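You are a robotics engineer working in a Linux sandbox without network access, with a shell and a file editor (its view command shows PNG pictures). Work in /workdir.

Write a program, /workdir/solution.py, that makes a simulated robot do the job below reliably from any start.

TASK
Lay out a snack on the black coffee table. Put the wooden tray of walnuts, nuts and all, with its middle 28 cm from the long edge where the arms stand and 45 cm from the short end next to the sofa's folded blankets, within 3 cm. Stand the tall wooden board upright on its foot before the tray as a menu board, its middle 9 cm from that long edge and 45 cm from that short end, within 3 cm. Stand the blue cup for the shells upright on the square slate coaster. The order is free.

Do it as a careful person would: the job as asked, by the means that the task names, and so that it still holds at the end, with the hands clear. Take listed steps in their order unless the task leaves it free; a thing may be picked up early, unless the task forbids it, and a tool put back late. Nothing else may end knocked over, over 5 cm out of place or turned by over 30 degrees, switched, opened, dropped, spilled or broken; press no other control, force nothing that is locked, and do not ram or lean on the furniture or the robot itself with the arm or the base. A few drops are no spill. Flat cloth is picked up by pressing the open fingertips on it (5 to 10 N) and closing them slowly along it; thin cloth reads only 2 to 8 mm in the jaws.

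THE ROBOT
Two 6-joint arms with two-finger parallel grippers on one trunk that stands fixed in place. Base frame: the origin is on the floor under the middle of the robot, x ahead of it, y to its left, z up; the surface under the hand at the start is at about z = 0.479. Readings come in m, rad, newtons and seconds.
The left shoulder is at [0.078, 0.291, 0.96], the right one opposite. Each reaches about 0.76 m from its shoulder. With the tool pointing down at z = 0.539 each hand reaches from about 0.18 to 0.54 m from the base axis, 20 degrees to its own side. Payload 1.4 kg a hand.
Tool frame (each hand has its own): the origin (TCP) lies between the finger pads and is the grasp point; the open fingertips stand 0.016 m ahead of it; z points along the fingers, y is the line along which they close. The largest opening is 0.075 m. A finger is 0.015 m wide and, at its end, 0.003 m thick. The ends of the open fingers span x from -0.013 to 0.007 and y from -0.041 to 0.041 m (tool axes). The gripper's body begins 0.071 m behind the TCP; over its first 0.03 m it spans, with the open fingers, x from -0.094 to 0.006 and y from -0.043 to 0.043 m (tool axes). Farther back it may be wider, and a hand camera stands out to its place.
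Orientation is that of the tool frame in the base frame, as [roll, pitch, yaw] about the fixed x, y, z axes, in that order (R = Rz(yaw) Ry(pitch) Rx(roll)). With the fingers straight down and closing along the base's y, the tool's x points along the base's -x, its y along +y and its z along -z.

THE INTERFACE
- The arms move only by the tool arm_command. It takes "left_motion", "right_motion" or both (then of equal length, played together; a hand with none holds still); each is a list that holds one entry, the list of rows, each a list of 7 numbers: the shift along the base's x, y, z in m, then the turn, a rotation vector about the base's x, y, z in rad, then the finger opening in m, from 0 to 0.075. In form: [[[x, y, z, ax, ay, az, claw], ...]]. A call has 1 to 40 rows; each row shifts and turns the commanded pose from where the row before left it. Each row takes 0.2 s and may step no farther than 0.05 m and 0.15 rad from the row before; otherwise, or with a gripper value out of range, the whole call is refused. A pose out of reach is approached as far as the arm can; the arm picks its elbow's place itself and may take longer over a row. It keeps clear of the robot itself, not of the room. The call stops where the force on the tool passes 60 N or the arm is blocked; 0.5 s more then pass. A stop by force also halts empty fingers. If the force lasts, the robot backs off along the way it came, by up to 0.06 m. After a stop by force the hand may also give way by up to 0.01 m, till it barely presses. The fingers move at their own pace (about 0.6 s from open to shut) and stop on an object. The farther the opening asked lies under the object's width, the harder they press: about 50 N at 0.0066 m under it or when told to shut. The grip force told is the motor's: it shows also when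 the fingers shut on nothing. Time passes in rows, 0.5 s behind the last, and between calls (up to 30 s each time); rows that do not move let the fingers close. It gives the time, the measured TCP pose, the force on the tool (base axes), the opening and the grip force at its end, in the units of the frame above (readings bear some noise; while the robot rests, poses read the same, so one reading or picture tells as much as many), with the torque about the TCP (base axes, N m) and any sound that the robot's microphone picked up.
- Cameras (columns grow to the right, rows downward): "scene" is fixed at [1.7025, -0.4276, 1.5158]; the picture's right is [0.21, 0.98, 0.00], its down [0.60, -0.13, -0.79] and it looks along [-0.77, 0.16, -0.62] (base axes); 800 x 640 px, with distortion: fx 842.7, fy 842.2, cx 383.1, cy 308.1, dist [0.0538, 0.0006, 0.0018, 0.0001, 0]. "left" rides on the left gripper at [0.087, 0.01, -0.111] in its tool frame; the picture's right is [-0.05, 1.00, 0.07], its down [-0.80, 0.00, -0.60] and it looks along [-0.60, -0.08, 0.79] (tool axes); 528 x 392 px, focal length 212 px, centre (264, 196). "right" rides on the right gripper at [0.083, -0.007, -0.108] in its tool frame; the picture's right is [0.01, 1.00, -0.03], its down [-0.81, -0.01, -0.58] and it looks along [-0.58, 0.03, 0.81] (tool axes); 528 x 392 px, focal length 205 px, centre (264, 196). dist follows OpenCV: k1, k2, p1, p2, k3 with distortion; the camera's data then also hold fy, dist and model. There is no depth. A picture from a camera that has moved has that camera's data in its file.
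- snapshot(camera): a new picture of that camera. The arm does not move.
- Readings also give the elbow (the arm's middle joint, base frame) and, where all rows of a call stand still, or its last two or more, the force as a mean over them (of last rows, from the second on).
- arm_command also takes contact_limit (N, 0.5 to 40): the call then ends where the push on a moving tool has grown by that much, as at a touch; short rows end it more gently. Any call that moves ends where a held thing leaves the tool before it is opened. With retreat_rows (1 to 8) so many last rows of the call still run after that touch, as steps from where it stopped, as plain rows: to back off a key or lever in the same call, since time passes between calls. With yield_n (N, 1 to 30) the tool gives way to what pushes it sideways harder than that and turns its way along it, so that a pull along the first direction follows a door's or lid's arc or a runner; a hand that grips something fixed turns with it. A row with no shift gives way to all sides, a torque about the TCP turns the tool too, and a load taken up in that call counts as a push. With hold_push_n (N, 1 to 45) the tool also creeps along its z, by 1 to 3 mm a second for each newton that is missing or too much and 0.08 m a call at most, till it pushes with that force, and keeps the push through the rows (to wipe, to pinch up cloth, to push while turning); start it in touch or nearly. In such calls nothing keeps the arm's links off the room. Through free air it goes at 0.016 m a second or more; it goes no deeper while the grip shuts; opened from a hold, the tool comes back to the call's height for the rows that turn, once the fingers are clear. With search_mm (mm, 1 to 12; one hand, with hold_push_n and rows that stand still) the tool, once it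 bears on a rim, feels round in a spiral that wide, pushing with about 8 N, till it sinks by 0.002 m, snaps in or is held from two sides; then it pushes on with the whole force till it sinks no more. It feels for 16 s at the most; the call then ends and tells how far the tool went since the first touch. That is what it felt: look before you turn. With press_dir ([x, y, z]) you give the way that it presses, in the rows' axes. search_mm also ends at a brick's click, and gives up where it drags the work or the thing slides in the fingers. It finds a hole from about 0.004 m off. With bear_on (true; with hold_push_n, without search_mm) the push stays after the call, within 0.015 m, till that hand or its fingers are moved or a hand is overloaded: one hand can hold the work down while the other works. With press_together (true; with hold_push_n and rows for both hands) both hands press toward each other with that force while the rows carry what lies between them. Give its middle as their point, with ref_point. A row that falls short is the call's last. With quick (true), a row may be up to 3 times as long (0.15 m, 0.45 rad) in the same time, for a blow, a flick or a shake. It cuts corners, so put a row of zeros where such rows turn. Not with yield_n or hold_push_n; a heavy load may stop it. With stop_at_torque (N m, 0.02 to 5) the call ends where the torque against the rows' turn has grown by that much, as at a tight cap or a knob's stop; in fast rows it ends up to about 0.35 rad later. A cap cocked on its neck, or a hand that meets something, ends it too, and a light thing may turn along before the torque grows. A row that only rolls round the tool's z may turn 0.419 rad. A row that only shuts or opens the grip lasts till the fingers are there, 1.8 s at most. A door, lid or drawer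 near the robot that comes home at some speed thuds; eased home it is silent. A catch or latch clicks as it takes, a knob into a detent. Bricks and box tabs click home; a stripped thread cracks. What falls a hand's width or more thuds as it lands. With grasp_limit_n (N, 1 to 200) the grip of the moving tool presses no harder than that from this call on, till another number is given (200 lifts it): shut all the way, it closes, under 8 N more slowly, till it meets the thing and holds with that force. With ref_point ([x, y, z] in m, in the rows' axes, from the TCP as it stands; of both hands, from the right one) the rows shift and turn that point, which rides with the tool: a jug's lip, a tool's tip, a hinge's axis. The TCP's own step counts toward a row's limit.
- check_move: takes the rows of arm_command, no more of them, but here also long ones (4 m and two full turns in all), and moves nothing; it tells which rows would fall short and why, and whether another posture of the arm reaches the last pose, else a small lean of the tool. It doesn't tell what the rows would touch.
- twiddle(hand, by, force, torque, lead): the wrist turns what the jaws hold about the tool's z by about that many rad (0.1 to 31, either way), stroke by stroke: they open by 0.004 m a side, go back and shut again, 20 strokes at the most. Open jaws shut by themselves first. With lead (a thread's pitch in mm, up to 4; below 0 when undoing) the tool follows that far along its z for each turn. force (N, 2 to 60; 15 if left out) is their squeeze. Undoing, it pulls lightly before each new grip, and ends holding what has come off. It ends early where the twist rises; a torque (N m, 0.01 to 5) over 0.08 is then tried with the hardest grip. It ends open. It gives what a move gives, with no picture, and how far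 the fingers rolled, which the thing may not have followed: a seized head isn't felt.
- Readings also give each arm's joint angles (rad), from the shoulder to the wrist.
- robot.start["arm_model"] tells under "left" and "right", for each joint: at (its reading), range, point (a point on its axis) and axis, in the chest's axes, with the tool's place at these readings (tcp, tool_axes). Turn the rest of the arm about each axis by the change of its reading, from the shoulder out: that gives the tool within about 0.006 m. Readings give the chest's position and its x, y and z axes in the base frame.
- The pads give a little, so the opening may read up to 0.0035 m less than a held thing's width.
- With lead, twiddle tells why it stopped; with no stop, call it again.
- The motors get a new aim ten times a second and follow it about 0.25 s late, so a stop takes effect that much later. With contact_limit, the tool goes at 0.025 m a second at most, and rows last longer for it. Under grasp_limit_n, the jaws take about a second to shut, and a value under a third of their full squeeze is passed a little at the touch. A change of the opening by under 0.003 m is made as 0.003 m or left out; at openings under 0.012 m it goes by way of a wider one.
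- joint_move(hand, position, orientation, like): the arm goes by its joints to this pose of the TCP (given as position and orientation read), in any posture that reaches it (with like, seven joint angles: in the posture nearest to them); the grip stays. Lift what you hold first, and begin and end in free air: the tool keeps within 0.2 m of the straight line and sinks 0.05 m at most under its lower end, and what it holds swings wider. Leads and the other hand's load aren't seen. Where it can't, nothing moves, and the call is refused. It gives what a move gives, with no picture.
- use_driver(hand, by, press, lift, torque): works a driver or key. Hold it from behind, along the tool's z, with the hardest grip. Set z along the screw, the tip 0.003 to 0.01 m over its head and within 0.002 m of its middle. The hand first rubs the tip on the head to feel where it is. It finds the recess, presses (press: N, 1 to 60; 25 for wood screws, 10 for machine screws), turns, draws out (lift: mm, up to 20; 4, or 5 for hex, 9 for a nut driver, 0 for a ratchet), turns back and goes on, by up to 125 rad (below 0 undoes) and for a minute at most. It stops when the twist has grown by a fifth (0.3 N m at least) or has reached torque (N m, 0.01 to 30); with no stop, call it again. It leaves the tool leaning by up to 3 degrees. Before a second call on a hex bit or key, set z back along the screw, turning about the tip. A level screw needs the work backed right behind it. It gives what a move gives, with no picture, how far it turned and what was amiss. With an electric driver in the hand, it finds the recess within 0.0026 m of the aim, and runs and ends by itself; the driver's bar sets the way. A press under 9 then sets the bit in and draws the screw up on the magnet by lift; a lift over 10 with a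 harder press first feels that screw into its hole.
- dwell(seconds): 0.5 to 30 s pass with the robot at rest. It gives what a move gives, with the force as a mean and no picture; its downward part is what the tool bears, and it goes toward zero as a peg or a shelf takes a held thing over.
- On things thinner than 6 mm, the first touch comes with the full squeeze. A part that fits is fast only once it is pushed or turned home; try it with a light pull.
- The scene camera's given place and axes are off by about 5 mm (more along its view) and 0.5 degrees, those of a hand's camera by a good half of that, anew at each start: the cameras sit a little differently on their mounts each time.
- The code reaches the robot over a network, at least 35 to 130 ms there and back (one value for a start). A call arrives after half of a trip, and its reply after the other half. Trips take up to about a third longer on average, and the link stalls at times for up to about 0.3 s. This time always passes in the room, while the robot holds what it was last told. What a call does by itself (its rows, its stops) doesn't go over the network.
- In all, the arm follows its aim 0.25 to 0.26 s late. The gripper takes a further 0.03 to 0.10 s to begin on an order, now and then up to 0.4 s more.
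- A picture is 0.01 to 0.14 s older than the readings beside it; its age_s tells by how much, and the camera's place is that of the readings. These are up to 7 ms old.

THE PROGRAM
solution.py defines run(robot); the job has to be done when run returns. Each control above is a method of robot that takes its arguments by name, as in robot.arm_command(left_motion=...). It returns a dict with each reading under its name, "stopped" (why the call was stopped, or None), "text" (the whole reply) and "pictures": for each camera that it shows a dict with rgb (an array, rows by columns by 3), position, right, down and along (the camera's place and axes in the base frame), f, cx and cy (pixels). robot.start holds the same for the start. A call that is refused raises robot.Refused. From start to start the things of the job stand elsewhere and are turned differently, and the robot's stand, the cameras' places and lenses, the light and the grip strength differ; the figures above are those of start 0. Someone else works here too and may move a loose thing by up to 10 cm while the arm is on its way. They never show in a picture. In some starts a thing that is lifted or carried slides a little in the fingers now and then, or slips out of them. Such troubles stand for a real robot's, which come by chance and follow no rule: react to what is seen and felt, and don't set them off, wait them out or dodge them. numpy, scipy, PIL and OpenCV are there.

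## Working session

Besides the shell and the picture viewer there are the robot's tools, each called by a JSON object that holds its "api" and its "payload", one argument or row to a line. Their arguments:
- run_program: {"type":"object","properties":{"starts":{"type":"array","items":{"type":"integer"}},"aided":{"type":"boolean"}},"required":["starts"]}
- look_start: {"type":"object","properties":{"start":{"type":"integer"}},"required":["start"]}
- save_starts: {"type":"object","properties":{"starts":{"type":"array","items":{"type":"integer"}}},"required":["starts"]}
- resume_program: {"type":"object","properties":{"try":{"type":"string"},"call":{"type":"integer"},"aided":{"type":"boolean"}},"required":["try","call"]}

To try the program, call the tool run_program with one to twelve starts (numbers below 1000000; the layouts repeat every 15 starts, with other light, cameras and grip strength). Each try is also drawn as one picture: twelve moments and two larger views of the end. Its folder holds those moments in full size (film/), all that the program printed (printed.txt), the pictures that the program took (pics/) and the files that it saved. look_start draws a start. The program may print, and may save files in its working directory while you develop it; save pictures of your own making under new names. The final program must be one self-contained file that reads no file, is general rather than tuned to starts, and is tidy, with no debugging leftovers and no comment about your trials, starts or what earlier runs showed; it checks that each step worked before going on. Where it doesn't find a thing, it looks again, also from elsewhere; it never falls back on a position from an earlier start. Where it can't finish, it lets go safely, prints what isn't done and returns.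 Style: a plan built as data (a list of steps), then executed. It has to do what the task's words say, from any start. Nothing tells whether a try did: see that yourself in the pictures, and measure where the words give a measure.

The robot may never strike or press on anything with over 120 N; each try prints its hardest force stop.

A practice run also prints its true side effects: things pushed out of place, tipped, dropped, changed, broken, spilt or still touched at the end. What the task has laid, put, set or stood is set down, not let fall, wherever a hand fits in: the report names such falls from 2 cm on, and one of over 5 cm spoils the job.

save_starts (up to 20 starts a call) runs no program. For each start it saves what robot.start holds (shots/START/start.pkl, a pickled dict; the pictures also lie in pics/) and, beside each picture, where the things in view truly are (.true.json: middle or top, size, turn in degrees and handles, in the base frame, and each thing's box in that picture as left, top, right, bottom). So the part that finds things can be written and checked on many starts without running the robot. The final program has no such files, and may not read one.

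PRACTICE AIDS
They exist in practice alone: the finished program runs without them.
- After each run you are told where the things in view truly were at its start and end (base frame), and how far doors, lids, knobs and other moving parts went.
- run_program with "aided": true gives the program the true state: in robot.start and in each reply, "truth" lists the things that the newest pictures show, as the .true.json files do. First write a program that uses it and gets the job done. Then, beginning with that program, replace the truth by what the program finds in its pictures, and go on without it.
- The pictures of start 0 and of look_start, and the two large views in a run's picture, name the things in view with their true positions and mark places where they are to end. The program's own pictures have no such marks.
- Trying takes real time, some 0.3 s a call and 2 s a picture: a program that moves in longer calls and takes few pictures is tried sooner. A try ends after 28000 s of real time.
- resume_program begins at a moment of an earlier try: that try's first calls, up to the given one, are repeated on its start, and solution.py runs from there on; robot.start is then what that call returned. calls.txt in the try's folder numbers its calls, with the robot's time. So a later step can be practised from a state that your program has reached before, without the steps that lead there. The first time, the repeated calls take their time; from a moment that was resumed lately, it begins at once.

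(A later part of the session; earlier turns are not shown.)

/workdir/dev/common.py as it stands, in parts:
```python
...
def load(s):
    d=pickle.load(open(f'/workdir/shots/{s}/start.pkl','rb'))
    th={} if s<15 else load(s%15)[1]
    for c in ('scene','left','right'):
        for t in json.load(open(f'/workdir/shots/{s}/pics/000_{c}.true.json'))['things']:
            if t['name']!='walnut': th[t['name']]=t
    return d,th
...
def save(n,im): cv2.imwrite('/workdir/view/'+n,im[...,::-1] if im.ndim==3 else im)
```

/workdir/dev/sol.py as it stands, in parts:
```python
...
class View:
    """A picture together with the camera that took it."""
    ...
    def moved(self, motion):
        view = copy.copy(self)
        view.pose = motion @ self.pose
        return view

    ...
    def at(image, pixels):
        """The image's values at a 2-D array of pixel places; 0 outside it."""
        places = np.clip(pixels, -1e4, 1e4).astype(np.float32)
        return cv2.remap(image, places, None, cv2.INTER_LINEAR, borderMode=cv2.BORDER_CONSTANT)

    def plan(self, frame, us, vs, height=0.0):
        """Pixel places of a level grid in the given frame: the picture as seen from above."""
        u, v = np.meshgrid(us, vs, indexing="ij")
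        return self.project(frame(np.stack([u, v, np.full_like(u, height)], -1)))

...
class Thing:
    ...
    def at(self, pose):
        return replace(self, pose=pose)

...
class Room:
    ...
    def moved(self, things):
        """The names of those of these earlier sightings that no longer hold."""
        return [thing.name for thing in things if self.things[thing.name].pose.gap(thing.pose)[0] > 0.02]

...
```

```bash
cd /workdir && cat dev/p4_arm.py dev/p6_plan.py
```

```text
# ---------------------------------------------------------------- the arms

FINGERS_DOWN = np.diag([-1.0, 1.0, -1.0])
WIDE_OPEN = 0.075
FINGERTIP = 0.016                       # ahead of the grasp point
MOST_ROWS = 40
LONGEST_ROW = (0.048, 0.145)            # shift and turn
JOINTS = [0, 1, 3, 4, 5, 6]             # the third of the seven readings is not a joint
STIFFNESS = (80.0, 80.0, 25.0, 25.0)    # N m per rad: shoulder, elbow, wrist pitch, wrist yaw
TRAVEL_HEIGHT = TABLE_Z_ROUGHLY + 0.48  # above everything on the table
PARKING_BEARING = 65 * DEG
FINGER_CORNERS = np.array([(5, 0, 14), (12, 0, -55), (5, 4, 14), (7.6, 6, -12), (12, 19, -55),
                           (-8, 0, 12), (-36, 0, -30), (12, 20, -67), (12, 0, -67)]) / 1000
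FINGER_EDGES = ((0, 1), (2, 3), (3, 4), (5, 6), (7, 8))


class Trouble(Exception):
    """A step did not work out as planned."""


def pointing(heading, pitch):
    """Tool axes with the fingers down, the camera behind the heading and the tips swung ahead by pitch."""
    return turn(UP * heading) @ turn((0, -pitch, 0)) @ FINGERS_DOWN


def gripper_solids(opening):
    """Convex parts that enclose the gripper, in the tool frame."""
    def tapered(*levels):
        return np.array([(x, y, z) for z, xs, ys in levels for x in xs for y in ys])

    inner, outer = opening / 2 - 0.0015, opening / 2 + 0.022
    finger = tapered((0.017, (-0.012, 0.007), (inner, inner + 0.006)), (-0.06, (-0.07, 0.014), (inner, outer)))
    slides = tapered(*((z, (-0.095, 0.014), (-max(outer, 0.046), max(outer, 0.046))) for z in (-0.062, -0.08)))
    body = tapered(*((z, (-0.095, 0.006), (-0.045, 0.045)) for z in (-0.07, -0.14)))
    return [finger, finger * (1, -1, 1), slides, body]


class Arm:
    """One arm: its reach and bulk, and its motions in true poses rather than in read ones."""

    def __init__(self, robot, side):
        self.robot, self.side = robot, side
        self._learn_links(robot.start)
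        self.note(robot.start)
        self.command, self.opening = self.read, WIDE_OPEN
        self.error = np.zeros(6)        # shift and turn from the read pose of the tool to the true one
        self.load, self.load_at = 0.0, np.zeros(3)      # weight carried, and where in the tool frame
        self.may_lean = 0.0
        picture = robot.start["pictures"][side]
        self.mount = self.read.inverse() @ View(picture).pose
        self.mount_places = []
        self.first_view = self.look(picture)

    def _learn_links(self, start):
        model = start["arm_model"][self.side]
        points = np.array(model["point"])[JOINTS]
        tcp, axes = np.array(model["tcp"]), np.array(model["tool_axes"])
        self.limits = np.array(model["range"])[JOINTS]
        self.hub = np.array([*points[0, :2], points[1, 2]]) + start["chest position"]
        self.shoulder_offset = length(points[1, :2] - points[0, :2])
        self.upper, self.fore = length(np.diff(points[1:4], axis=0))
        self.wrist = np.array([(points[5] - tcp) @ axes[0], 0, (points[4] - tcp) @ axes[2]])
        self.neck = abs((points[4] - points[3]) @ axes[2])

    def _aim_camera(self, view):
        """Corrects the camera's place on the hand by where the picture shows the fingers."""
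        finger = FINGER_CORNERS + (0, self.width / 2, 0)
        corners = np.vstack([finger, finger * (1, -1, 1)])
        edges = [Edge(a + first, b + first, "crease") for first in (0, len(finger)) for a, b in FINGER_EDGES]
        shift, evidence, _ = fit_edges(view.moved(self.mount @ view.pose.inverse()), lambda x: corners - x,
                                       lambda x: edges, [0.003] * 3, (10, 5, 3, 2))
        if evidence > 0.25:
            self.mount_places.append(self.mount.pos + shift)
            self.mount = Pose(np.median(self.mount_places, axis=0), self.mount.rot)

    def note(self, reply):
        orientation = Rotation.from_euler("xyz", reply[f"{self.side}_orientation"])
        self.read = Pose(reply[f"{self.side}_position"], orientation.as_matrix())
        self.width = reply[f"{self.side}_grip_width"]

    @property
    def tool(self):
        """Where the tool truly is."""
        return nudge(self.error, self.read.pos) @ self.read

    def reading(self, tool):
        """What the pose reads when the tool truly is there."""
        return nudge(-self.error, tool.pos) @ tool

    def posture(self, tool):
        """For a tool pose: the leeway left to the arm (m; below 0 it is out of reach) and its joints' places."""
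        wrist = tool(self.wrist)
        out = (wrist - self.hub) * (1, 1, 0)
        out /= length(out)
        across = np.cross(UP, out)
        ahead = tool.rot[:, 2] - across * (tool.rot[:, 2] @ across)
        ahead /= length(ahead)
        back = np.cross(across, ahead)
        shoulder, knuckle = self.hub + self.shoulder_offset * out, wrist - self.neck * ahead
        way = knuckle - shoulder
        span = min(length(way), self.upper + self.fore - 1e-4)
        lift = np.arctan2(way @ out, way[2]) - np.arccos(
            np.clip((self.upper ** 2 + span ** 2 - self.fore ** 2) / (2 * self.upper * span), -1, 1))
        elbow = shoulder + self.upper * (np.sin(lift) * out + np.cos(lift) * UP)
        bend = np.arctan2(np.cross(knuckle - elbow, ahead) @ across, (knuckle - elbow) @ ahead)
        roll = np.arccos(np.clip(back @ tool.rot[:, 0], -1, 1))
        angles_left = (self.limits[1, 1] - lift, self.limits[3, 1] - abs(bend - 0.24), self.limits[5, 1] - roll)
        leeway = min(self.upper + self.fore - length(way), 0.1 * min(angles_left))
        return leeway, (shoulder, elbow, knuckle, wrist, wrist - 0.055 * back)

    def bulk(self, tool, opening):
        """Balls (x, y, z, radius) that fill the arm at a tool pose; the last two are the fingertips."""
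        _, (shoulder, elbow, knuckle, wrist, motor) = self.posture(tool)
        half = opening / 2
        groups = [
            (np.linspace(shoulder, elbow, 5), 0.05),
            (np.linspace(elbow, knuckle, 8), 0.04),
            ([wrist, motor, tool((-0.044, 0, -0.11))], 0.042),
            (tool([self.mount.pos + (0.008, 0, -0.01)]), 0.025),
            (tool(np.linspace((0, 0, -0.12), self.mount.pos, 4)), 0.012),
            (tool([(x, y * max(half + 0.012, 0.033), -0.076) for x in (-0.084, -0.044, -0.002)
                   for y in (-1, -0.5, 0, 0.5, 1)]), 0.016),
            (tool([(x, y * (half + 0.005), -0.035) for x in (-0.032, 0) for y in (-1, 1)]), 0.011),
            (tool([(-0.003, y * (half + 0.002), 0.008) for y in (-1, 1)]), 0.009),
        ]
        return np.array([(*point, radius) for points, radius in groups for point in points])

    def solids(self, own_camera):
        """Convex solids that hide the room from this arm's own camera, or from another one."""
        if own_camera:
            return [self.tool(solid) for solid in gripper_solids(self.width)]
        ball = np.vstack([ring(1, 0, 8), ring(0.6, 0.85, 8), ring(0.6, -0.85, 8)])
        return [row[:3] + (row[3] + 0.006) * ball for row in self.bulk(self.tool, self.width)]

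    def look(self, picture=None):
        view = View(picture or self.robot.snapshot(camera=self.side)["pictures"][self.side])
        if self.opening and len(self.mount_places) < 7:
            self._aim_camera(view)
        view.pose = self.tool @ self.mount
        return view.without(self.solids(own_camera=True))

    def sag(self, tool):
        """Shift and turn of the tool for each newton that it carries."""
        _, (shoulder, elbow, knuckle, wrist, motor) = self.posture(tool)
        across = np.cross(UP, shoulder - self.hub)
        sag = np.zeros(6)
        for joint, axis, stiffness in zip((shoulder, elbow, knuckle, wrist), [across] * 3 + [motor - wrist], STIFFNESS):
            axis = axis / length(axis)
            give = axis * (np.cross(tool(self.load_at) - joint, -UP) @ axis) / stiffness
            sag += np.r_[np.cross(give, tool.pos - joint), give]
        return sag

    def _send(self, rows, openings=None):
        openings = [self.opening] * len(rows) if openings is None else openings
        rows = [[*map(float, row), float(opening)] for row, opening in zip(rows, openings)]
        reply = self.robot.arm_command(**{f"{self.side}_motion": [rows]})
        self.note(reply)
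        self.reply = reply; dbg_call(self, rows, reply) #DBG
        return reply["stopped"] or ("is out of reach" if "out of reach" in reply["text"] else None)

    def _command_for(self, pose):
        read = self.reading(pose)
        return nudge(-self.load * self.sag(read), read.pos) @ read

    def leaning(self, pose, most):
        """The pose with the fingertips swung outward along their closing line as far as reach demands."""
        closing = pose.rot[:, 1] * (1, 1, 0)
        axis = np.cross(closing, UP) / length(closing) * np.sign(closing @ (pose.pos - self.hub))
        for angle in np.arange(0, most + DEG / 4, DEG / 2):
            leant = Pose(pose.pos, turn(angle * axis) @ pose.rot)
            if self.posture(leant)[0] > 0.004:
                break
        return leant

    def _within_reach(self, pose):
        """The pose, leant as far as allowed and then drawn in by as much as the arm is too short for it."""
        pose = self.leaning(pose, self.may_lean)
        _, (shoulder, _, knuckle, _, _) = self.posture(pose)
        out = (knuckle - shoulder) * (1, 1, 0)
        farthest = np.sqrt(max((self.upper + self.fore - 0.001) ** 2 - (knuckle - shoulder)[2] ** 2, 0))
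        return pose.shifted(out * min(0, farthest / length(out) - 1))

    def _follow(self, aims, speed):
        """Runs straight through commanded poses, easing into and out of each. Raises Trouble if stopped."""
        poses = [self.command]
        for aim in aims:
            start = poses[-1]
            distance, angle = start.gap(aim)
            count = int(np.ceil(max(distance / (0.2 * speed), angle / min(0.13, 1.2 * speed), 0.1)))
            steps = np.ones(count) if count < 2 else np.r_[0.3, 0.7, np.ones(count - 2), 0.7, 0.3]
            for share in np.cumsum(steps) / steps.sum():
                last, pose = poses[-1], self._within_reach(start.toward(aim, share))
                rows = 1 + int(np.divide(last.gap(pose), LONGEST_ROW).max())
                poses += [last.toward(pose, (row + 1) / rows) for row in range(rows)]
        for begin in range(0, len(poses) - 1, MOST_ROWS):
            part = list(itertools.pairwise(poses[begin:begin + MOST_ROWS + 1]))
            stopped = self._send([[*(b.pos - a.pos), *turn_vector(b.rot @ a.rot.T)] for a, b in part])
            self.command = part[-1][1]
            if stopped:
                way = [a.toward(b, share) for a, b in part for share in np.linspace(0, 1, 11)]
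                reached = min(way, key=lambda pose: np.dot(pose.gap(self.read), (1, 0.1)))
                self.command = self.read if "the measured one" in stopped else reached
                raise Trouble(f"the {self.side} arm {stopped}")

    def move(self, *poses, speed=0.2):
        """Takes the tool along straight lines through the true poses."""
        self._follow([self._command_for(pose) for pose in poses], speed)

    def edge_to(self, pose, speed):
        """Moves by what the tool lacks of the pose, which keeps the allowance for the joints' friction."""
        here, aim = self._command_for(self.tool), self._command_for(pose)
        self._follow([Pose(self.command.pos + aim.pos - here.pos, aim.rot @ here.rot.T @ self.command.rot)], speed)

    def lower(self, pose, speed=0.04):
        """Steers down to the pose in short steps, or until the tool stays farther behind than friction explains."""
        lag = self.tool.pos[2] - self.command.pos[2]
        for _ in range(12):
            left = self.tool.pos[2] - pose.pos[2]
            if left < 0.002 or self.tool.pos[2] - self.command.pos[2] > lag + 0.018:
                return
            self.edge_to(pose.shifted(UP * (left - left / np.ceil(left / 0.009))), speed)
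            dbg('  lower', (self.tool.pos - pose.pos) * 1000, self.tool.gap(pose)[1] / DEG) #DBG

    def check_lag(self):
        if self.command.gap(self._command_for(self.tool))[0] > 0.05:
            raise Trouble(f"the {self.side} arm falls short of its aim")

    def grip(self, opening):
        """Opens or shuts the fingers a little at a time."""
        count = int(np.clip(abs(opening - self.width) / 0.005, 1, 8))
        openings = np.r_[np.linspace(self.width, opening, count + 1)[1:], opening, opening]
        self.opening = opening
        openings = np.clip(openings[(openings > 0.012) | (openings == opening)], 0, WIDE_OPEN)
        self._send(np.zeros((len(openings), 6)), openings)

    def bearing(self, tool):
        way = tool.pos - self.hub
        return np.arctan2(way[1], way[0])

    def aloft(self, bearing):
        """The pose in which the hand travels at this bearing from the shoulder."""
        place = self.hub[:2] + 0.37 * np.array([np.cos(bearing), np.sin(bearing)])
        return Pose((*place, TRAVEL_HEIGHT), pointing(bearing, 20 * DEG))

    def swing(self, bearing, *then):
        """Draws the hand up, swings it round to the bearing and goes on through further poses."""
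        first = self.bearing(self.tool)
        bearings = np.linspace(first, bearing, 2 + int(abs(bearing - first) / (60 * DEG)))
        self.move(*map(self.aloft, bearings), *then)
        distance, angle = self.command.gap(self.read)
        if distance > 0.016 or angle > 3 * DEG:     # a stop has shifted the robot's own commanded pose
            dbg('RESYNC', distance, angle / DEG) #DBG
            aim, self.command = self.command, self.read
            self._follow([aim], 0.1)

    def rise(self, height):
        if self.tool.pos[2] < height:
            self.move(Pose((*self.tool.pos[:2], height), self.tool.rot), speed=0.08)

    def park(self):
        bearing = PARKING_BEARING * np.sign(self.hub[1])
        if self.tool.gap(self.aloft(bearing))[0] > 0.05:
            self.swing(bearing)


# ---------------------------------------------------------------- planning a transfer

@dataclass(frozen=True)
class Handling:
    opening: float          # of the fingers on the way in and out
    widths: tuple           # the openings that a sound hold may read
    weight: float           # roughly, in N
    depth: float            # of the grasp point under the thing's top
    wobble: float = 0.0     # by how much it may come to lean in the fingers between two looks
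    tip: float = 0.0        # by how much it may be tipped where an upright hand would not reach


HANDLING = {
    "tray": Handling(0.021, (0.002, 0.012), 5.0, 0.004, wobble=0.06, tip=11 * DEG),
    "cup": Handling(0.038, (0.002, 0.018), 3.0, 0.008, wobble=0.06),
    "board": Handling(0.065, (0.012, 0.03), 10.0, 0.024),
}
HOVER = 0.09            # from where the hand takes its first look
CARRY_HEIGHT = 0.017    # so low that a thing that slips out comes to no harm
CARRY_STEP = 0.024      # so short that a thing that slides down cannot shove the coaster far
REGRASP_COST = 6.0


@dataclass
class Grasp:
    arm: Arm
    pose: Pose          # of the tool, in the thing's frame
    cost: float

    def is_like(self, other):
        return self.arm is other.arm and self.pose.rot[:, 1] @ other.pose.rot[:, 1] > np.cos(30 * DEG)


def grasp_poses(thing):
    """Ways to pinch the thing from above: (tool pose in its frame, cost)."""
    height = thing.size[2] - HANDLING[thing.name].depth

    def pinch(heading, aside, back, pitch, lean=0.0):
        place = turn(UP * heading) @ (-back, aside, height)
        return Pose(place, turn(UP * heading) @ turn((lean, 0, 0)) @ pointing(0, pitch * DEG))

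    if thing.name == "tray":
        for quarter, side, pitch in itertools.product(range(4), (-1, 1), (-8, 2, 12, 20, 26, 32)):
            rim = (thing.size[1 - quarter % 2] - TRAY_WALL) / 2
            yield pinch(quarter * np.pi / 2, side * rim, 0.003, pitch), 10 * (1 - quarter % 2) + ((pitch - 12) / 20) ** 2
    elif thing.name == "cup":
        rim = 0.95 * CUP_MOUTH * thing.size[0]      # the flat inner finger lies across the curved wall
        for heading, side in itertools.product(np.arange(0, 360, 20) * DEG, (-1, 1)):
            yield pinch(heading, side * rim, 0.007, 14, side * 3 * DEG), 0.0
    else:
        for heading, pitch in itertools.product((-np.pi / 2, np.pi / 2), (-8, 2, 12, 22, 32, 42)):
            yield pinch(heading, 0, 0.003, pitch), ((pitch - 12) / 20) ** 2


def crowding(clearance, wanted, needed):
    """A cost that rises as the clearance falls below what is wanted; endless below what is needed."""
    return np.inf if clearance < needed else 3 * ramp(clearance, wanted, needed) ** 2


class Planner:
    """Chooses the hand, the grasp, the place and the path for moving one thing."""

    def __init__(self, room, name, ignoring=None):
        self.room, self.thing = room, room.things[name]
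        self.obstacles = room.others(name, ignoring)
        self.handling = HANDLING[name]

    def arm_cost(self, arm, tool):
        read = arm.reading(tool)
        leeway, _ = arm.posture(read)
        if leeway < 0.003 and (leeway < -0.05 or arm.posture(arm.leaning(read, self.handling.tip))[0] < 0.003):
            return np.inf
        cost = 2 * ramp(leeway, 0.06, 0.01) ** 2 + 150 * max(0.01 - leeway, 0)
        balls = arm.bulk(tool, self.handling.opening)
        gaps = [(balls[:-2, 2] - balls[:-2, 3]).min() - self.room.table.pos[2]]
        for thing in self.obstacles:
            if thing.name == "box":     # small things lie on its lid and stick out
                thing = replace(thing, size=thing.size + (0.04, 0.02, 0.02))
            if thing.name != "coaster":
                gaps.append((thing.distance(balls[:, :3]) - balls[:, 3]).min())
        return cost + crowding(min(gaps), 0.035, 0.004)

    def grasp_cost(self, grasp, place):
        """The cost of having the hand at the thing in this place, and of its way there."""
        arm, tool = grasp.arm, place @ grasp.pose
        cost = self.arm_cost(arm, tool)
        if cost < np.inf:
            hover, aloft = tool.shifted(UP * HOVER), arm.aloft(arm.bearing(tool))
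            cost += 0.3 * sum(self.arm_cost(arm, hover.toward(aloft, share)) for share in (0, 0.3, 0.6))
            cost += 0.1 * hover.gap(aloft)[1] ** 2
        return cost

    def place_cost(self, place):
        points = place(self.thing.footprint()) + UP * 0.003
        gaps = [thing.distance(points).min() for thing in self.obstacles
                if thing.pose.pos[2] + thing.size[2] > place.pos[2] + 0.003]
        return crowding(min(gaps, default=1.0), 0.022, 0.002)

    def stopovers(self, goal):
        """Places on the way at which the thing could change hands."""
        table = self.room.table
        first, last = table.inverse() @ self.thing.pose, table.inverse() @ goal
        for u, share in itertools.product((-0.2, -0.16, -0.12), (0.3, 0.5, 0.65, 0.8, 0.95)):
            v = first.pos[1] + share * (last.pos[1] - first.pos[1])
            yield table @ Pose.level(u, v, 0, first.yaw + wrap(last.yaw - first.yaw, np.pi)), 0.0

    def transfer(self, goals, failed=()):
        """The best grasp for the way to one of the (pose, cost) goals, if it can be unlike the failed ones.

        Gives the grasp, the place to go to and whether that is only a stopover; or None.
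        """
        grasps = [Grasp(arm, pose, cost) for arm in self.room.arms for pose, cost in grasp_poses(self.thing)]
        own = np.array([grasp.cost + sum(map(grasp.is_like, failed)) for grasp in grasps])

        def costs(places, among):
            table = np.full((len(places), len(grasps)), np.inf)
            for row, (place, cost) in zip(table, places):
                cost += self.place_cost(place)
                if cost < np.inf:
                    row[among] = [cost + self.grasp_cost(grasps[k], place) for k in np.flatnonzero(among)]
            return table

        taking = own + [self.grasp_cost(grasp, self.thing.pose) for grasp in grasps]
        leaving = costs(goals, own < np.inf)
        direct = taking + leaving
        goal, k = np.unravel_index(direct.argmin(), direct.shape)
        dbg('direct', direct.min(), grasps[k].arm.side, goals[goal][1]) #DBG
        if direct.min() > REGRASP_COST:
            finishing = own + leaving.min(0)
            stopovers = list(self.stopovers(goals[0][0]))
            pausing = costs(stopovers, np.minimum(taking, finishing) < np.inf)
            total = (taking + pausing).min(1) + (finishing + pausing).min(1) + REGRASP_COST
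            dbg('stopover', total.min()) #DBG
            if total.min() < direct.min():
                stop = total.argmin()
                return grasps[(taking + pausing[stop]).argmin()], stopovers[stop][0], True
        return (grasps[k], goals[goal][0], False) if direct.min() < np.inf else None

    def doorsteps(self, goal):
        """For a way onto the coaster, the places squarely before its sides: a shove from there does not turn it."""
        for coaster in (thing for thing in self.obstacles if thing.name == "coaster"):
            distance = (coaster.size[0] + self.thing.size[0]) / 2
            if goal.gap(coaster.pose)[0] < distance < self.thing.pose.gap(coaster.pose)[0]:
                return list((self.room.table.inverse() @ coaster.pose)(ring(distance, 0, 4))[:, :2])
        return []

    def path(self, arm, grasp_pose, goal):
        """Level poses a short step apart from the thing's place to the goal: into a lane, along it, and out."""
        table = self.room.table
        first, last = (np.array([*pose.pos[:2], pose.yaw])
                       for pose in (table.inverse() @ self.thing.pose, table.inverse() @ goal))
        bearings = [arm.bearing(pose @ grasp_pose) for pose in (self.thing.pose, goal)]
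        rolls = [wrap((pose @ grasp_pose).yaw + np.pi - bearing) for pose, bearing in zip((self.thing.pose, goal), bearings)]
        swing = np.diff(rolls)[0] + np.diff(bearings)[0]        # the way round that the wrist can go
        last[2] = first[2] + swing + wrap(last[2] - first[2] - swing)

        routes, doorsteps = [], self.doorsteps(goal)
        for lane, detour, yaw in itertools.product((first[0], last[0], *np.arange(-0.28, -0.09, 0.02)),
                                                   (0, -0.05, 0.05, 0.1), (first[2], last[2])):
            entry = first[1] + detour
            exits = doorsteps or [(lane, entry + share * (last[1] - entry)) for share in (0, 0.5, 0.8, 1)]
            routes += [[first, (lane, entry, yaw), (u, v, last[2]), last] for u, v in exits]
        routes = np.array(routes)
        legs = length(np.diff(routes, axis=1) * (1, 1, 0.1))
        u, v, yaw = np.moveaxis(np.linspace(routes[:, :-1], routes[:, 1:], 10, axis=2), -1, 0)[..., None]
        x, y, _ = self.thing.footprint().T
        points = np.stack(np.broadcast_arrays(u + x * np.cos(yaw) - y * np.sin(yaw),
                                              v + x * np.sin(yaw) + y * np.cos(yaw), 0.003), -1)
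        risk = ramp(points[..., 1].max(-1), TABLE_HALF[1] - 0.02, TABLE_HALF[1] + 0.08) ** 2
        risk += ramp(points[..., 0].max(-1), 0.0, 0.12) ** 2
        risk += ramp(u[..., 0], 0.05 - TABLE_HALF[0], -TABLE_HALF[0]) ** 2
        for thing in self.obstacles:
            near = (3 * ramp(thing.distance(table(points)).min(-1), 0.04, -0.08)) ** 2
            risk += near * (0.03 if thing.name == "coaster" else 1.0)
        costs = (legs * (1 + 30 * risk.mean(-1)) + 0.01 * (legs > 0)).sum(1)

        def poses(route):
            return [self.carried(table @ Pose.level(u, v, 0, yaw)) for u, v, yaw in route]

        def full_cost(k):
            on_the_way = np.linspace(routes[k, :-1], routes[k, 1:], 3)[1:].reshape(-1, 3)
            return costs[k] + 0.02 * sum(min(self.arm_cost(arm, pose @ grasp_pose), 50) for pose in poses(on_the_way))

        best = min(np.argsort(costs)[:30], key=full_cost)
        dbg('route', np.round(routes[best] * (1000, 1000, 1 / DEG)).tolist(), costs[best], full_cost(best)) #DBG
        counts = np.ceil((legs[best] - 0.008) / CARRY_STEP).astype(int)
        return poses(np.vstack([np.linspace(a, b, count + 1)[1:]
                                for a, b, count in zip(routes[best], routes[best, 1:], counts)]))

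    def nearness_to_coaster(self, place):
        """1 where the next step could take the thing over the coaster, 0 well away from it."""
        gaps = [thing.distance(place(self.thing.footprint()) * (1, 1, 0) + UP * thing.top[2]).min()
                for thing in self.obstacles if thing.name == "coaster"]
        return ramp(min(gaps, default=1.0), 2 * CARRY_STEP, CARRY_STEP)

    def carried(self, place):
        """The pose in which the thing is carried over this place."""
        height = CARRY_HEIGHT + KINDS["coaster"].size[2] * self.nearness_to_coaster(place)
        return Pose.level(*place.pos[:2], self.room.table.pos[2] + height, place.yaw)
```

```bash
cd /workdir && cat dev/p7_do.py; cat dev/t_table.py dev/t_all.py dev/v_all.py dev/ed.py dev/ev.py
```

```text
# ---------------------------------------------------------------- carrying a transfer out

class Transfer:
    """One hand takes one thing, carries it low over the table and sets it down."""

    def __init__(self, room, name, grasp, place, onto=None):
        """The place moves along with the thing named by `onto`, if any."""
        self.room, self.name, self.handling = room, name, HANDLING[name]
        self.arm, self.grasp = grasp.arm, grasp.pose
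        self.place, self.onto = place, onto

    @property
    def thing(self):
        return self.room.things[self.name]

    def goal(self):
        if not self.onto:
            return self.place
        self.room.expect([self.onto])
        return Pose(self.room.things[self.onto].top, self.place.rot)

    def run(self):
        try:
            self.approach()
            self.take()
            self.carry()
            self.set_down(self.goal())
        finally:
            self.withdraw()

    def sight(self, roughly_known):
        """Measures the standing thing from the hand, and gives the picture."""
        expected = self.thing
        view = self.room.locate(self.arm, roughly_known=roughly_known)
        seen = fit_thing(view, expected, shift=(0.01, 0.01, 0.0015), lean=self.handling.wobble / 5,
                         resize=True, reaches=(20, 12, 6, 3, 2))
        dbg_view('sight', view, self.room, seen); dbg('  sight', (seen.pose.pos - expected.pose.pos) * 1000, seen.pose.tilt / DEG, seen.evidence) #DBG
        if seen.evidence < 0.27 or seen.pose.gap(expected.pose)[0] > 0.025:
            raise Trouble(f"the {self.name} is not under the hand")
        self.room.things[self.name] = replace(seen, evidence=expected.evidence)
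        return view

    def approach(self):
        arm, room, around, expected = self.arm, self.room, self.room.others(), self.thing
        hover = (self.thing.pose @ self.grasp).shifted(UP * HOVER)
        arm.opening, arm.may_lean = self.handling.opening, self.handling.tip
        arm.swing(arm.bearing(hover), hover)
        room.review(room.overview())
        room.expect([self.name])
        for name in room.moved(around):
            raise Trouble(f"the {name} has been moved")
        room.things[self.name] = expected
        view = self.sight(roughly_known=False)
        if self.name == "tray":
            self.avoid_nuts(find_nuts(view, self.thing))

        just_above = UP * (self.handling.depth + FINGERTIP + 0.008)
        arm.edge_to((self.thing.pose @ self.grasp).shifted(just_above + UP * 0.024), speed=0.07)
        self.sight(roughly_known=True)
        aim = (self.thing.pose @ self.grasp).shifted(just_above)
        arm.lower(aim)
        if arm.tool.gap(aim)[0] > self.handling.opening / 3:
            raise Trouble(f"the hand does not get over the {self.name}")

    def avoid_nuts(self, nuts):
        """Slides the grasp along the rim to where the inner finger has the most room."""
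        closing = self.grasp.rot[:, 1]
        along = np.cross(UP, closing)
        finger = self.grasp((-0.003, -np.sign(self.grasp.pos @ closing) * 0.012, 0.006))

        def merit(shift):
            places = finger + np.outer(shift + np.array([-0.008, 0, 0.008]), along)
            return length((nuts[:, None] - places)[..., :2]).min(initial=NUT_RADIUS + 0.008) - 0.25 * abs(shift)

        shift = max(np.arange(-0.026, 0.027, 0.002), key=merit)
        dbg('  nuts', len(nuts), shift, merit(shift) * 1000) #DBG
        self.grasp = self.grasp.shifted(shift * along)

    def take(self):
        arm, aim = self.arm, self.thing.pose @ self.grasp
        arm.lower(aim)
        dbg('  miss', (arm.tool.pos - aim.pos) * 1000) #DBG
        if arm.tool.gap(aim)[0] > 0.011:
            raise Trouble(f"the fingers do not get down on the {self.name}")
        arm.grip(0.0)
        dbg_truth('shut', self) #DBG
        self.check_hold()

        # The fingers centre the wall between them; along it the hold is where they closed.
        miss = self.grasp.inverse()(self.thing.pose.inverse()(arm.tool.pos))
        self.grasp = self.grasp @ Pose(miss * (1, 0, 1))
        lifted = Planner(self.room, self.name).carried(self.thing.pose) @ self.grasp
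        arm.load, arm.load_at = self.handling.weight, self.grasp.inverse()(UP * self.thing.size[2] / 2)
        arm.move(lifted, speed=0.04)
        dbg('  lift', (arm.tool.pos - lifted.pos) * 1000, turn_vector(arm.tool.rot @ lifted.rot.T) / DEG) #DBG

    def check_hold(self):
        low, high = self.handling.widths
        if not low < self.arm.width < high:
            raise Trouble(f"the fingers do not hold the {self.name}")

    def follow_hand(self):
        self.room.things[self.name] = self.thing.at(self.arm.tool @ self.grasp.inverse())

    def refit(self, view):
        """The held thing fitted to the hand's picture, from wherever it may have slid down to in the fingers."""
        thing, wobble = self.thing, self.handling.wobble
        if wobble:
            freedom = dict(shift=(0.003, 0.003, 0.003), lean=wobble, yaw=0.05, reaches=(20, 10, 5, 3, 2))
        else:
            freedom = dict(shift=(0.001, 0.001, 0.003), lean=0.005, yaw=0.02, reaches=(12, 6, 3, 2))
        slides = np.arange(4) / 4 * (self.handling.depth + FINGERTIP)
        fits = [fit_thing(view, thing.at(thing.pose.shifted(-UP * slide)), **freedom) for slide in slides]
        seen = max(fits, key=lambda fit: fit.evidence - 4 * length(fit.top - thing.top))
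        return seen if wobble else seen.at(thing.pose.shifted(UP * (seen.top - thing.top)))

    def watch(self):
        """Measures where the hand is and how the thing sits in the fingers."""
        room, arm = self.room, self.arm
        self.check_hold()
        self.follow_hand()
        overview = room.overview()
        room.review(overview, held=self.name)
        view = room.locate(arm, held=self.name, roughly_known=True)
        self.follow_hand()
        seen = self.refit(view)
        dbg_view('held', view, room, seen); dbg('  held', (seen.pose.pos - self.thing.pose.pos) * 1000, turn_vector(seen.pose.rot @ self.thing.pose.rot.T) / DEG, seen.evidence) #DBG
        if seen.evidence > 0.22:
            self.grasp = seen.pose.inverse() @ arm.tool
            self.follow_hand()

        # The scene camera tells best where it is over the table.
        seen = fit_thing(room.alone(overview, self.name), self.thing, (0.005, 0.005, 0), yaw=0, reaches=(10, 5, 2, 2))
        dbg('  scene', (seen.pose.pos - self.thing.pose.pos) * 1000, seen.evidence) #DBG
        if seen.evidence > 0.22:
            arm.error[:3] += seen.pose.pos - self.thing.pose.pos
            self.follow_hand()
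        dbg_truth('watch', self) #DBG

    def carry(self):
        """Goes toward the goal in short steps, each of which makes up for the last, and looks again after a few."""
        arm, room, first_hold = self.arm, self.room, self.grasp
        shallowest = min(first_hold.pos[2] + 0.013, self.thing.size[2] + 0.005)
        planner, path = None, []
        for _ in range(50):
            self.watch()
            if not planner or room.moved(planner.obstacles):
                planner = Planner(room, self.name)
                path = planner.path(arm, self.grasp, self.goal())
            if not path:
                return
            if self.grasp.pos[2] > shallowest or self.grasp.gap(first_hold)[1] > 12 * DEG:
                raise Trouble(f"the {self.name} has slid in the fingers")
            arm.check_lag()
            lifted = planner.carried(self.thing.pose)
            if self.thing.pose.pos[2] < lifted.pos[2] - 0.006:
                path.insert(0, lifted)
            width = arm.width
            for _ in path[:3]:
                pose = path.pop(0)
                arm.edge_to(pose @ self.grasp, speed=0.065)
                dbg('  step', (arm.tool.pos - (pose @ self.grasp).pos) * 1000, arm.tool.gap(pose @ self.grasp)[1] / DEG) #DBG
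                self.follow_hand()
                felt_a_change = abs(arm.width - width) > 0.0002 or arm.tool.gap(pose @ self.grasp)[0] > 0.007
                if felt_a_change or planner.nearness_to_coaster(pose) == 1:
                    break
        raise Trouble(f"the {self.name} does not get to its place")

    def set_down(self, place):
        """Lowers the thing, hands its weight over to what is under it and feels that it is borne."""
        arm, aim = self.arm, place @ self.grasp
        arm.lower(aim, speed=0.025)
        dbg_truth('low', self) #DBG
        arm.load = 0.0
        arm.move(aim.shifted(-UP * 0.003), speed=0.03)
        for _ in range(6):
            height = arm.tool.pos[2]
            arm.edge_to(Pose((*arm.tool.pos[:2], height - 0.004), arm.tool.rot), speed=0.02)
            dbg('  feel', (arm.tool.pos - aim.pos) * 1000, (height - arm.tool.pos[2]) * 1000, arm.reply[arm.side + '_ft_force']) #DBG
            if height - arm.tool.pos[2] < 0.002:
                break
        arm.move(Pose(arm.tool.pos - UP * 0.002, aim.rot), speed=0.03)
        dbg_truth('set', self) #DBG
        self.follow_hand()
        arm.grip(self.handling.opening)

    def withdraw(self):
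        """Leaves the thing standing, wherever it has got to, and takes the hand away."""
        arm, table = self.arm, self.room.table
        if not arm.opening:
            if arm.load and arm.width > self.handling.widths[0]:
                self.follow_hand()
                with contextlib.suppress(Trouble):
                    self.set_down(Pose.level(*self.thing.pose.pos[:2], table.pos[2], self.thing.pose.yaw))
            arm.load = 0.0
            arm.grip(self.handling.opening)
        self.room.things[self.name] = self.thing.at(self.room.standing(self.name, self.thing.pose))
        arm.rise(table.pos[2] + self.thing.size[2] + HOVER)
        dbg_truth('free', self) #DBG
        arm.park()


# ---------------------------------------------------------------- the job

@dataclass(frozen=True)
class Step:
    """Where one thing is to stand: on another one, or by its middle's distances from the table's edges."""
    name: str
    onto: str = None
    from_edge: float = 0.0      # the long edge where the arms stand
    from_end: float = 0.0       # the short end next to the blankets
    turns: tuple = ((0, 0.0),)  # (degrees against the table, cost)
    within: float = 0.02
    leeway: float = 0.01        # by how much the aim may give way to reach and to neighbours

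    @property
    def needs(self):
        return [name for name in (self.name, self.onto) if name]

    def middle(self, room):
        if self.onto:
            return room.things[self.onto].top
        u, v = TABLE_HALF + LEG_OVERHANG
        return room.table((self.from_edge - u, v - self.from_end, 0))

    def goals(self, room):
        """The (pose, cost) pairs that would do, the best first."""
        middle, thing = self.middle(room), room.things[self.name]
        yaw = room.table.yaw if thing.kind.period else thing.pose.yaw
        shifts = [(np.zeros(3), 0.0)]
        if not self.onto:
            shifts += [(room.table.rot @ shift, 1.0) for shift in ring(self.leeway, 0, 8)]
        return [(Pose.level(*(middle + shift), yaw + degrees * DEG), cost + extra)
                for shift, extra in shifts for degrees, cost in self.turns]

    def miss(self, room):
        return length((room.things[self.name].pose.pos - self.middle(room))[:2])

    def done(self, room):
        return room.missing.isdisjoint(self.needs) and self.miss(room) < self.within


def either_way(*turns):
    return tuple((degrees + half, cost) for degrees, cost in turns for half in (0, 180))


PLAN = [
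    Step("tray", from_edge=0.28, from_end=0.45, turns=either_way((0, 0), (-10, 2), (10, 2))),
    Step("cup", onto="coaster", within=0.016, turns=((0, 0), (-30, 0.3), (30, 0.3), (-60, 1), (60, 1))),
    Step("board", from_edge=0.09, from_end=0.45, turns=either_way((0, 0), (-30, 5), (30, 5), (-60, 8), (60, 8))),
]
OUT_OF_THE_WAY = [      # for a thing that blocks the step of another
    Step("board", from_edge=0.15, from_end=0.13, turns=either_way((90, 0), (0, 1)), leeway=0.04),
    Step("cup", from_edge=0.08, from_end=0.82, turns=((0, 0), (-40, 0.3), (40, 0.3)), leeway=0.02),
]
ATTEMPTS = 7
ROUNDS = 3


def next_transfer(room, step, failed):
    """What to move next for the step: (step served, grasp, place, whether it is only a stopover)."""
    choice = Planner(room, step.name).transfer(step.goals(room), failed)
    if choice:
        return step, *choice
    for aside in OUT_OF_THE_WAY:
        if (aside.name != step.name and aside.name in room.things
                and Planner(room, step.name, ignoring=aside.name).transfer(step.goals(room))):
            choice = Planner(room, aside.name).transfer(aside.goals(room))
            if choice:
                return aside, *choice
    return None


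def carry_out(room, step):
    """Works on a step until the cameras show it done or the attempts are used up."""
    failed = []
    for _ in range(ATTEMPTS):
        room.survey(step.needs)
        room.expect(step.needs)
        dbg('STEP', step.name, 'miss', step.miss(room) * 1000) #DBG
        if step.done(room):
            return
        choice = next_transfer(room, step, failed)
        if not choice:
            raise Trouble(f"no hand has a clear way to move the {step.name}")
        served, grasp, place, stopover = choice
        dbg(' plan', served.name, grasp.arm.side, room.table.inverse()(place.pos) * 1000, stopover, grasp.pose.pos * 1000, 180 - grasp.pose.tilt / DEG, [int(grasp.arm.posture(grasp.arm.reading(p @ grasp.pose))[0] * 1000) for p in (room.things[served.name].pose, place)]) #DBG
        try:
            Transfer(room, served.name, grasp, place, None if stopover else served.onto).run()
        except Trouble as trouble:
            print(f"{served.name}: {trouble}; looking again")
            failed.append(grasp)


def run(robot):
    arms = [Arm(robot, "right"), Arm(robot, "left")]
    room = Room(robot, arms)
    try:
        for arm in arms:
            arm.rise(TRAVEL_HEIGHT - 0.04)
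            arm.park()
        room.find_table()
        for arm in arms:
            room.locate(arm, arm.first_view)
        room.survey(KINDS)
        for _ in range(ROUNDS):
            for step in PLAN:
                try:
                    carry_out(room, step)
                except Trouble as trouble:
                    print(f"{step.name}: {trouble}")
            room.survey()
            if all(step.done(room) for step in PLAN):
                break
    except (Trouble, robot.Refused) as trouble:
        print(f"stopping: {trouble}")
    for step in PLAN:
        if step.done(room):
            print(f"{step.name}: done, {1000 * step.miss(room):.0f} mm from its mark")
        else:
            print(f"{step.name}: NOT done")
    dbg_end(robot) #DBG
from common import *; from sol import *; from builtins import print
import os
from multiprocessing import Pool
def job(s):
    d,th=load(s); o,R=tframe(th)
    v=View(d['pictures']['scene']); f=find_table(v)
    if not f: print(s,'NO TABLE'); return None
    T,L=f; best=max(x[0] for x in find_table.dbg); e=1000*(T.pos-o); y=T.yaw/DEG-th['coffee table top']['yaw']-90
    if length(e)>22 or abs(y)>1.2 or best<2.9: print(s,e,'%.1f %.2f'%(y,best))
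    return s,(T,L.pose@v.pose.inverse())
if __name__=='__main__':
    out={} if sys.argv[1:] else pickle.load(open('tables.pkl','rb'))
    with Pool(2) as p: out.update(filter(None,p.map(job,[s for s in sorted(map(int,os.listdir('../shots'))) if s not in out],chunksize=2)))
    pickle.dump(out,open('tables.pkl','wb'))
from common import *; import sol; from sol import *; from builtins import print
from t_things import truth_thing,N
from multiprocessing import Pool
sol.dbg=sol.dbg_view=lambda *a:0
TT=pickle.load(open('tables.pkl','rb'))
class R: pass
def setup(s):
    d,th=load(s); r=R(); r.start=d; arms=[Arm(r,'right'),Arm(r,'left')]; room=Room(r,arms); room.table,room.levelling=TT[s]
    r.snapshot=lambda camera:d
    return room,th
def job(s):
    room,th=setup(s); T=room.table; o,Rm=tframe(th); T0=Pose(o,Rm)@Pose((0,-0.003,0)); out={}
    v=room.overview()
    for n in KINDS:
        t=find_thing(room.alone(v,n),T,n); f=find_thing.dbg
        g=n!='box' and N[n] in th and truth_thing(n,th[N[n]])
        vis=g and share_in_sight(room.alone(v,n),g.at(T@T0.inverse()@g.pose))
        if t is None: print(s,n,'none',vis,[(round(x[0],2),round(x[1].evidence,2)) for x in f]); continue
        room.things[n]=t
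        c=[x[0] for x in f if x[1] is t][0]; oth=max([(x[0]+3*x[1].evidence) for x in f if length(x[1].pose.pos-t.pose.pos)>.025],default=0)
        if n=='box': out[n]=np.r_[0,0,0,1000*t.size,100*c,100*t.evidence,0,0]; continue
        if not g: continue
        a=T.inverse()@t.pose; b=T0.inverse()@g.pose
        e=np.r_[1000*(a.pos-b.pos)[:2],wrap(a.yaw-b.yaw,t.kind.period)/DEG if t.kind.period else 0,1000*(t.size-g.size),100*c,100*t.evidence,100*(c+3*t.evidence-oth),100*vis]
        out[n]=e
        if length(e[:2])>(8 if n!='board' else 14) or abs(e[2])>3 or abs(e[5])>14 or e[8]<40 or e[7]<33: print(s,n,e)
    return out
if __name__=='__main__':
    with Pool(2) as p: O=p.map(job,sorted(TT),chunksize=2)
    for n in KINDS: e=np.array([o[n] for o in O if n in o]); print(n,len(e),'med',np.median(e,0),'\n   sd',e.std(0),'\n   min',e.min(0))
from t_all import *
from draw import overlay,save
ims=[]
for s in map(int,sys.argv[1:]):
    room,th=setup(s); v=room.overview(); room.search(v)
    im=overlay(v,room.table,list(room.things.values()),sc=1); cv2.putText(im,str(s),(5,15),0,.5,(255,255,255),1); ims.append(im)
if len(ims)%2: ims.append(0*ims[0])
save('show.png',np.vstack([np.hstack(ims[i:i+2]) for i in range(0,len(ims),2)]))
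def sub(f,*pairs):
    s=open(f).read()
    for a,b in zip(pairs[::2],pairs[1::2]):
        assert s.count(a)==1,(f,a,s.count(a))
        s=s.replace(a,b)
    open(f,'w').write(s)
def between(f,a,b,new):
    s=open(f).read(); assert s.count(a)==1,(f,a,s.count(a)); i=s.index(a); j=s.index(b,i) if b else len(s)
    open(f,'w').write(s[:i]+new+s[j:])
import sys,numpy as np
# lines: start  tray x y  table x y turned  board x y  cup x y z  coaster x y z
for l in sys.stdin:
    if not l.strip(): continue
    s,tx,ty,X,Y,T,bx,by,cx,cy,cz,ox,oy,oz=map(float,l.split())
    a=np.radians(T+90); R=np.array([[np.cos(a),np.sin(a)],[-np.sin(a),np.cos(a)]])
    t=R@[tx-X,ty-Y]-[-.08,.155]; b=R@[bx-X,by-Y]-[-.27,.155]
    print(int(s),'tray',(t*1000).round(),round(1000*np.hypot(*t)),'board',(b*1000).round(),round(1000*np.hypot(*b)),'cup',round(1000*np.hypot(cx-ox,cy-oy)),'dz',round(1000*(cz-oz)))
```

```bash
cd /workdir/dev && cat common.py draw.py t_plan.py | head -90; ls; ls ../view
```

```text
import json,pickle,sys,numpy as np,cv2
def load(s):
    d=pickle.load(open(f'/workdir/shots/{s}/start.pkl','rb'))
    th={} if s<15 else load(s%15)[1]
    for c in ('scene','left','right'):
        for t in json.load(open(f'/workdir/shots/{s}/pics/000_{c}.true.json'))['things']:
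            if t['name']!='walnut': th[t['name']]=t
    return d,th
def project(cam,P):
    P=np.asarray(P,float)-cam['position']
    z=P@cam['along']; z=np.where(z>1e-3,z,1e-3)
    x=P@cam['right']/z; y=P@cam['down']/z
    if 'dist' in cam:
        k1,k2,p1,p2,k3=cam['dist']
        r2=np.minimum(x*x+y*y,4); k=1+r2*(k1+r2*(k2+r2*k3))
        x,y=x*k+2*p1*x*y+p2*(r2+2*x*x), y*k+p1*(r2+2*y*y)+2*p2*x*y
    return np.stack([cam['cx']+cam['f']*x,cam['cy']+cam.get('fy',cam['f'])*y],-1)
def tframe(th):
    T=th['coffee table top']; a=np.radians(T['yaw']+90)
    R=np.array([[np.cos(a),-np.sin(a),0],[np.sin(a),np.cos(a),0],[0,0,1]])
    return np.array(T['top']),R
def rect(cam,o,R,ur,vr,res,dz=0):
    u=np.arange(ur[0],ur[1],res); v=np.arange(vr[0],vr[1],res)
    U,V=np.meshgrid(u,v,indexing='ij')
    P=o+np.stack([U,V,0*U+dz],-1)@R.T
    px=project(cam,P).astype(np.float32)
    return cv2.remap(cam['rgb'],px[...,0],px[...,1],cv2.INTER_CUBIC)
def save(n,im): cv2.imwrite('/workdir/view/'+n,im[...,::-1] if im.ndim==3 else im)
from common import *; from sol import *
def overlay(v,T,things,box=None,sc=2,col=(0,255,0),im=None):
    if im is None: im=cv2.resize((v.rgb*(0.6+0.4*v.free[...,None])).astype(np.uint8),None,fx=sc,fy=sc,interpolation=cv2.INTER_CUBIC)
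    def line(a,b,c,n=40):
        P=a+np.linspace(0,1,n)[:,None]*(b-a); ok=((P-v.pose.pos)@v.pose.rot[:,2])>0.01
        p=((v.project(P[ok])+.5)*sc-.5)
        if n>2:
            for q in p: 
                if abs(q).max()<5000: cv2.circle(im,tuple(np.round(q).astype(int)),1,c,-1)
        elif len(p)==2: cv2.polylines(im,[np.round(np.clip(p,-5000,5000)*16).astype(np.int32)],False,c,1,cv2.LINE_AA,4)
    if T is not None:
        C,E=table_model(); C=T(C)
        for e in E: line(C[e.a],C[e.b],(255,255,0),60)
    for t in things:
        if t is None: continue
        C=t.corners()
        for e in t.edges(v): line(C[e.a],C[e.b],col,2)
    if box is not None:
        c=((v.project(box[0]))*sc).astype(int); im=cv2.getRectSubPix(im,box[1],(float(c[0]),float(c[1])))
    return im
from common import *; import sol; from sol import *; import time
TT=pickle.load(open('tables.pkl','rb')); L=[]
sol.dbg=lambda *a: L.append(a)
sol.dbg_view=lambda *a:0
class R: pass
def setup(s):
    d,th=load(s); r=R(); r.start=d; arms=[Arm(r,'right'),Arm(r,'left')]; room=Room(r,arms); room.table,lev=TT[s]
    room.search(View(d['pictures']['scene']).moved(lev))
    for a in arms: room.locate(a,a.first_view)
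    return room
if __name__=='__main__':
  for s in range(15,30):
    room=setup(s); out=''
    for st in PLAN:
        for k in range(4):
            if st.done(room): break
            t=time.time(); L.clear(); c=next_transfer(room,st,[])
            if not c: out+=' NONE'; break
            sv,g,pl,stop=c; Planner(room,sv.name).path(g.arm,g.pose,pl)
            out+='\n   %s %s %s stop=%d g=%s pitch %d lee %s cost %s t%.1f %s'%(sv.name,g.arm.side,(1000*room.table.inverse()(pl.pos))[:2].round(),stop,(1000*g.pose.pos[:2]).round(),180.1-g.pose.tilt/DEG,[int(g.arm.posture(g.arm.reading(p@g.pose))[0]*1000) for p in (room.things[sv.name].pose,pl)],[round(float(x[1]),1) for x in L if x[0] in('direct','stopover')],time.time()-t,np.round(L[-1][2:],2).tolist()) if sv.name=='tray' or L[0][1]>1.5 or L[-1][3]>1 else ''
            room.things[sv.name]=room.things[sv.name].at(pl)
    sol._print(s%15,out[1:])
board.pkl
board3.pkl
build.sh
co.npy
co.pkl
common.py
dbg.txt
debug.py
draw.py
e2.py
ed.py
ev.py
exp_head.py
final.py
k1.py
k2.py
kin.py
list.py
mont.py
p1_base.py
p2_view.py
p3_things.py
p4_arm.py
p5_room.py
p6_plan.py
p7_do.py
r1.py
r2.py
show.py
sol.py
t2.py
t3.py
t4.py
t5.py
t6.py
t7.py
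t_all.py
t_avg.py
t_b.py
t_board.py
t_board2.py
t_board3.py
t_board4.py
t_box.py
t_box2.py
t_co.py
t_cup.py
t_door.py
t_p2.py
t_plan.py
t_sc.py
t_table.py
t_things.py
t_z.py
tables.pkl
v_all.py
v_box.py
v_co.py
v_end.py
z1.py
z2.py
z3.py
z4.py
z5.py
z6.py
a.png
b.png
c.png
m0.png
m1.png
m2.png
m3.png
show.png
z.png
```

```bash
cd /workdir/dev && cat v_end.py; cat > t_legs.py <<'E'
from common import *; from sol import *; from builtins import print
TT=pickle.load(open('tables.pkl','rb'))
us=np.arange(-.40,.40,.001); vs=np.arange(-.65,.65,.001)
acc=0;acc2=0;n=0
for s in sorted(TT):
    if s in (122,63): continue
    d,th=load(s); T,L=TT[s]; v=View(d['pictures']['scene']).moved(L)
    im=v.at(v.tone,v.plan(T,us,vs)).mean(2)
    hp=np.clip(im-cv2.GaussianBlur(im,(0,0),5),-.5,.5)
    acc=acc+hp; acc2=acc2+im; n+=1
a=acc/n; np.save('/tmp/legs.npy',np.dstack([a,acc2/n]))
save('show.png',np.clip(128+a*400,0,255).astype(np.uint8))
E
OMP_NUM_THREADS=1 python3 t_legs.py
```

```text
from t_all import *
from draw import save
us=np.arange(-.39,.39,.001); ims=[]; acc={-1:[],1:[]}
for s in range(0,160,2):
    d,th=load(s); T,L=TT[s]; v=View(d['pictures']['scene']).moved(L)
    for e in (-1,1):
        vs=e*np.arange(.48,.66,.001); p=v.plan(T,us,vs); im=v.at(v.rgb.astype(np.float32),p); g=np.sqrt(im.mean(2)+4); g=g-cv2.GaussianBlur(g,(0,0),6); g[v.at(v.free,p)<1]=np.nan; acc[e].append(g)
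        if s in(122,) : ims.append(np.clip(np.sqrt(im)*20,0,255).swapaxes(0,1))
for e in (-1,1):
    m=np.nanmedian(acc[e],0); ims.append(np.dstack([np.clip(128+m.T*200,0,255)]*3))
    for name,sl in (('near',slice(45,110)),('far',slice(-110,-45))): print(e,name,'v',480+np.argmin(m[sl,:100].mean(0)),m[sl,:100].mean(0).min())
    print(e,'u',-390+60+np.argmin(m[60:170,45:110].mean(1)),-390+610+np.argmin(m[610:720,45:110].mean(1)))
save('show.png',cv2.resize(np.vstack(ims).astype(np.uint8),None,fx=1.5,fy=1.5))
d,th=load(126); v=View(d['pictures']['scene']); sm=cv2.GaussianBlur(v.rgb.astype(np.float32),(0,0),.7); b=cv2.cvtColor(v._balanced(sm),cv2.COLOR_RGB2HSV)
for x,y in ((400,490),(470,400),(320,450),(430,460),(330,325),(340,348),(600,200),(160,300),(330,290),(590,410)): print((x,y),v.rgb[y,x],b[y,x],v.colour['wood'][y,x])
```

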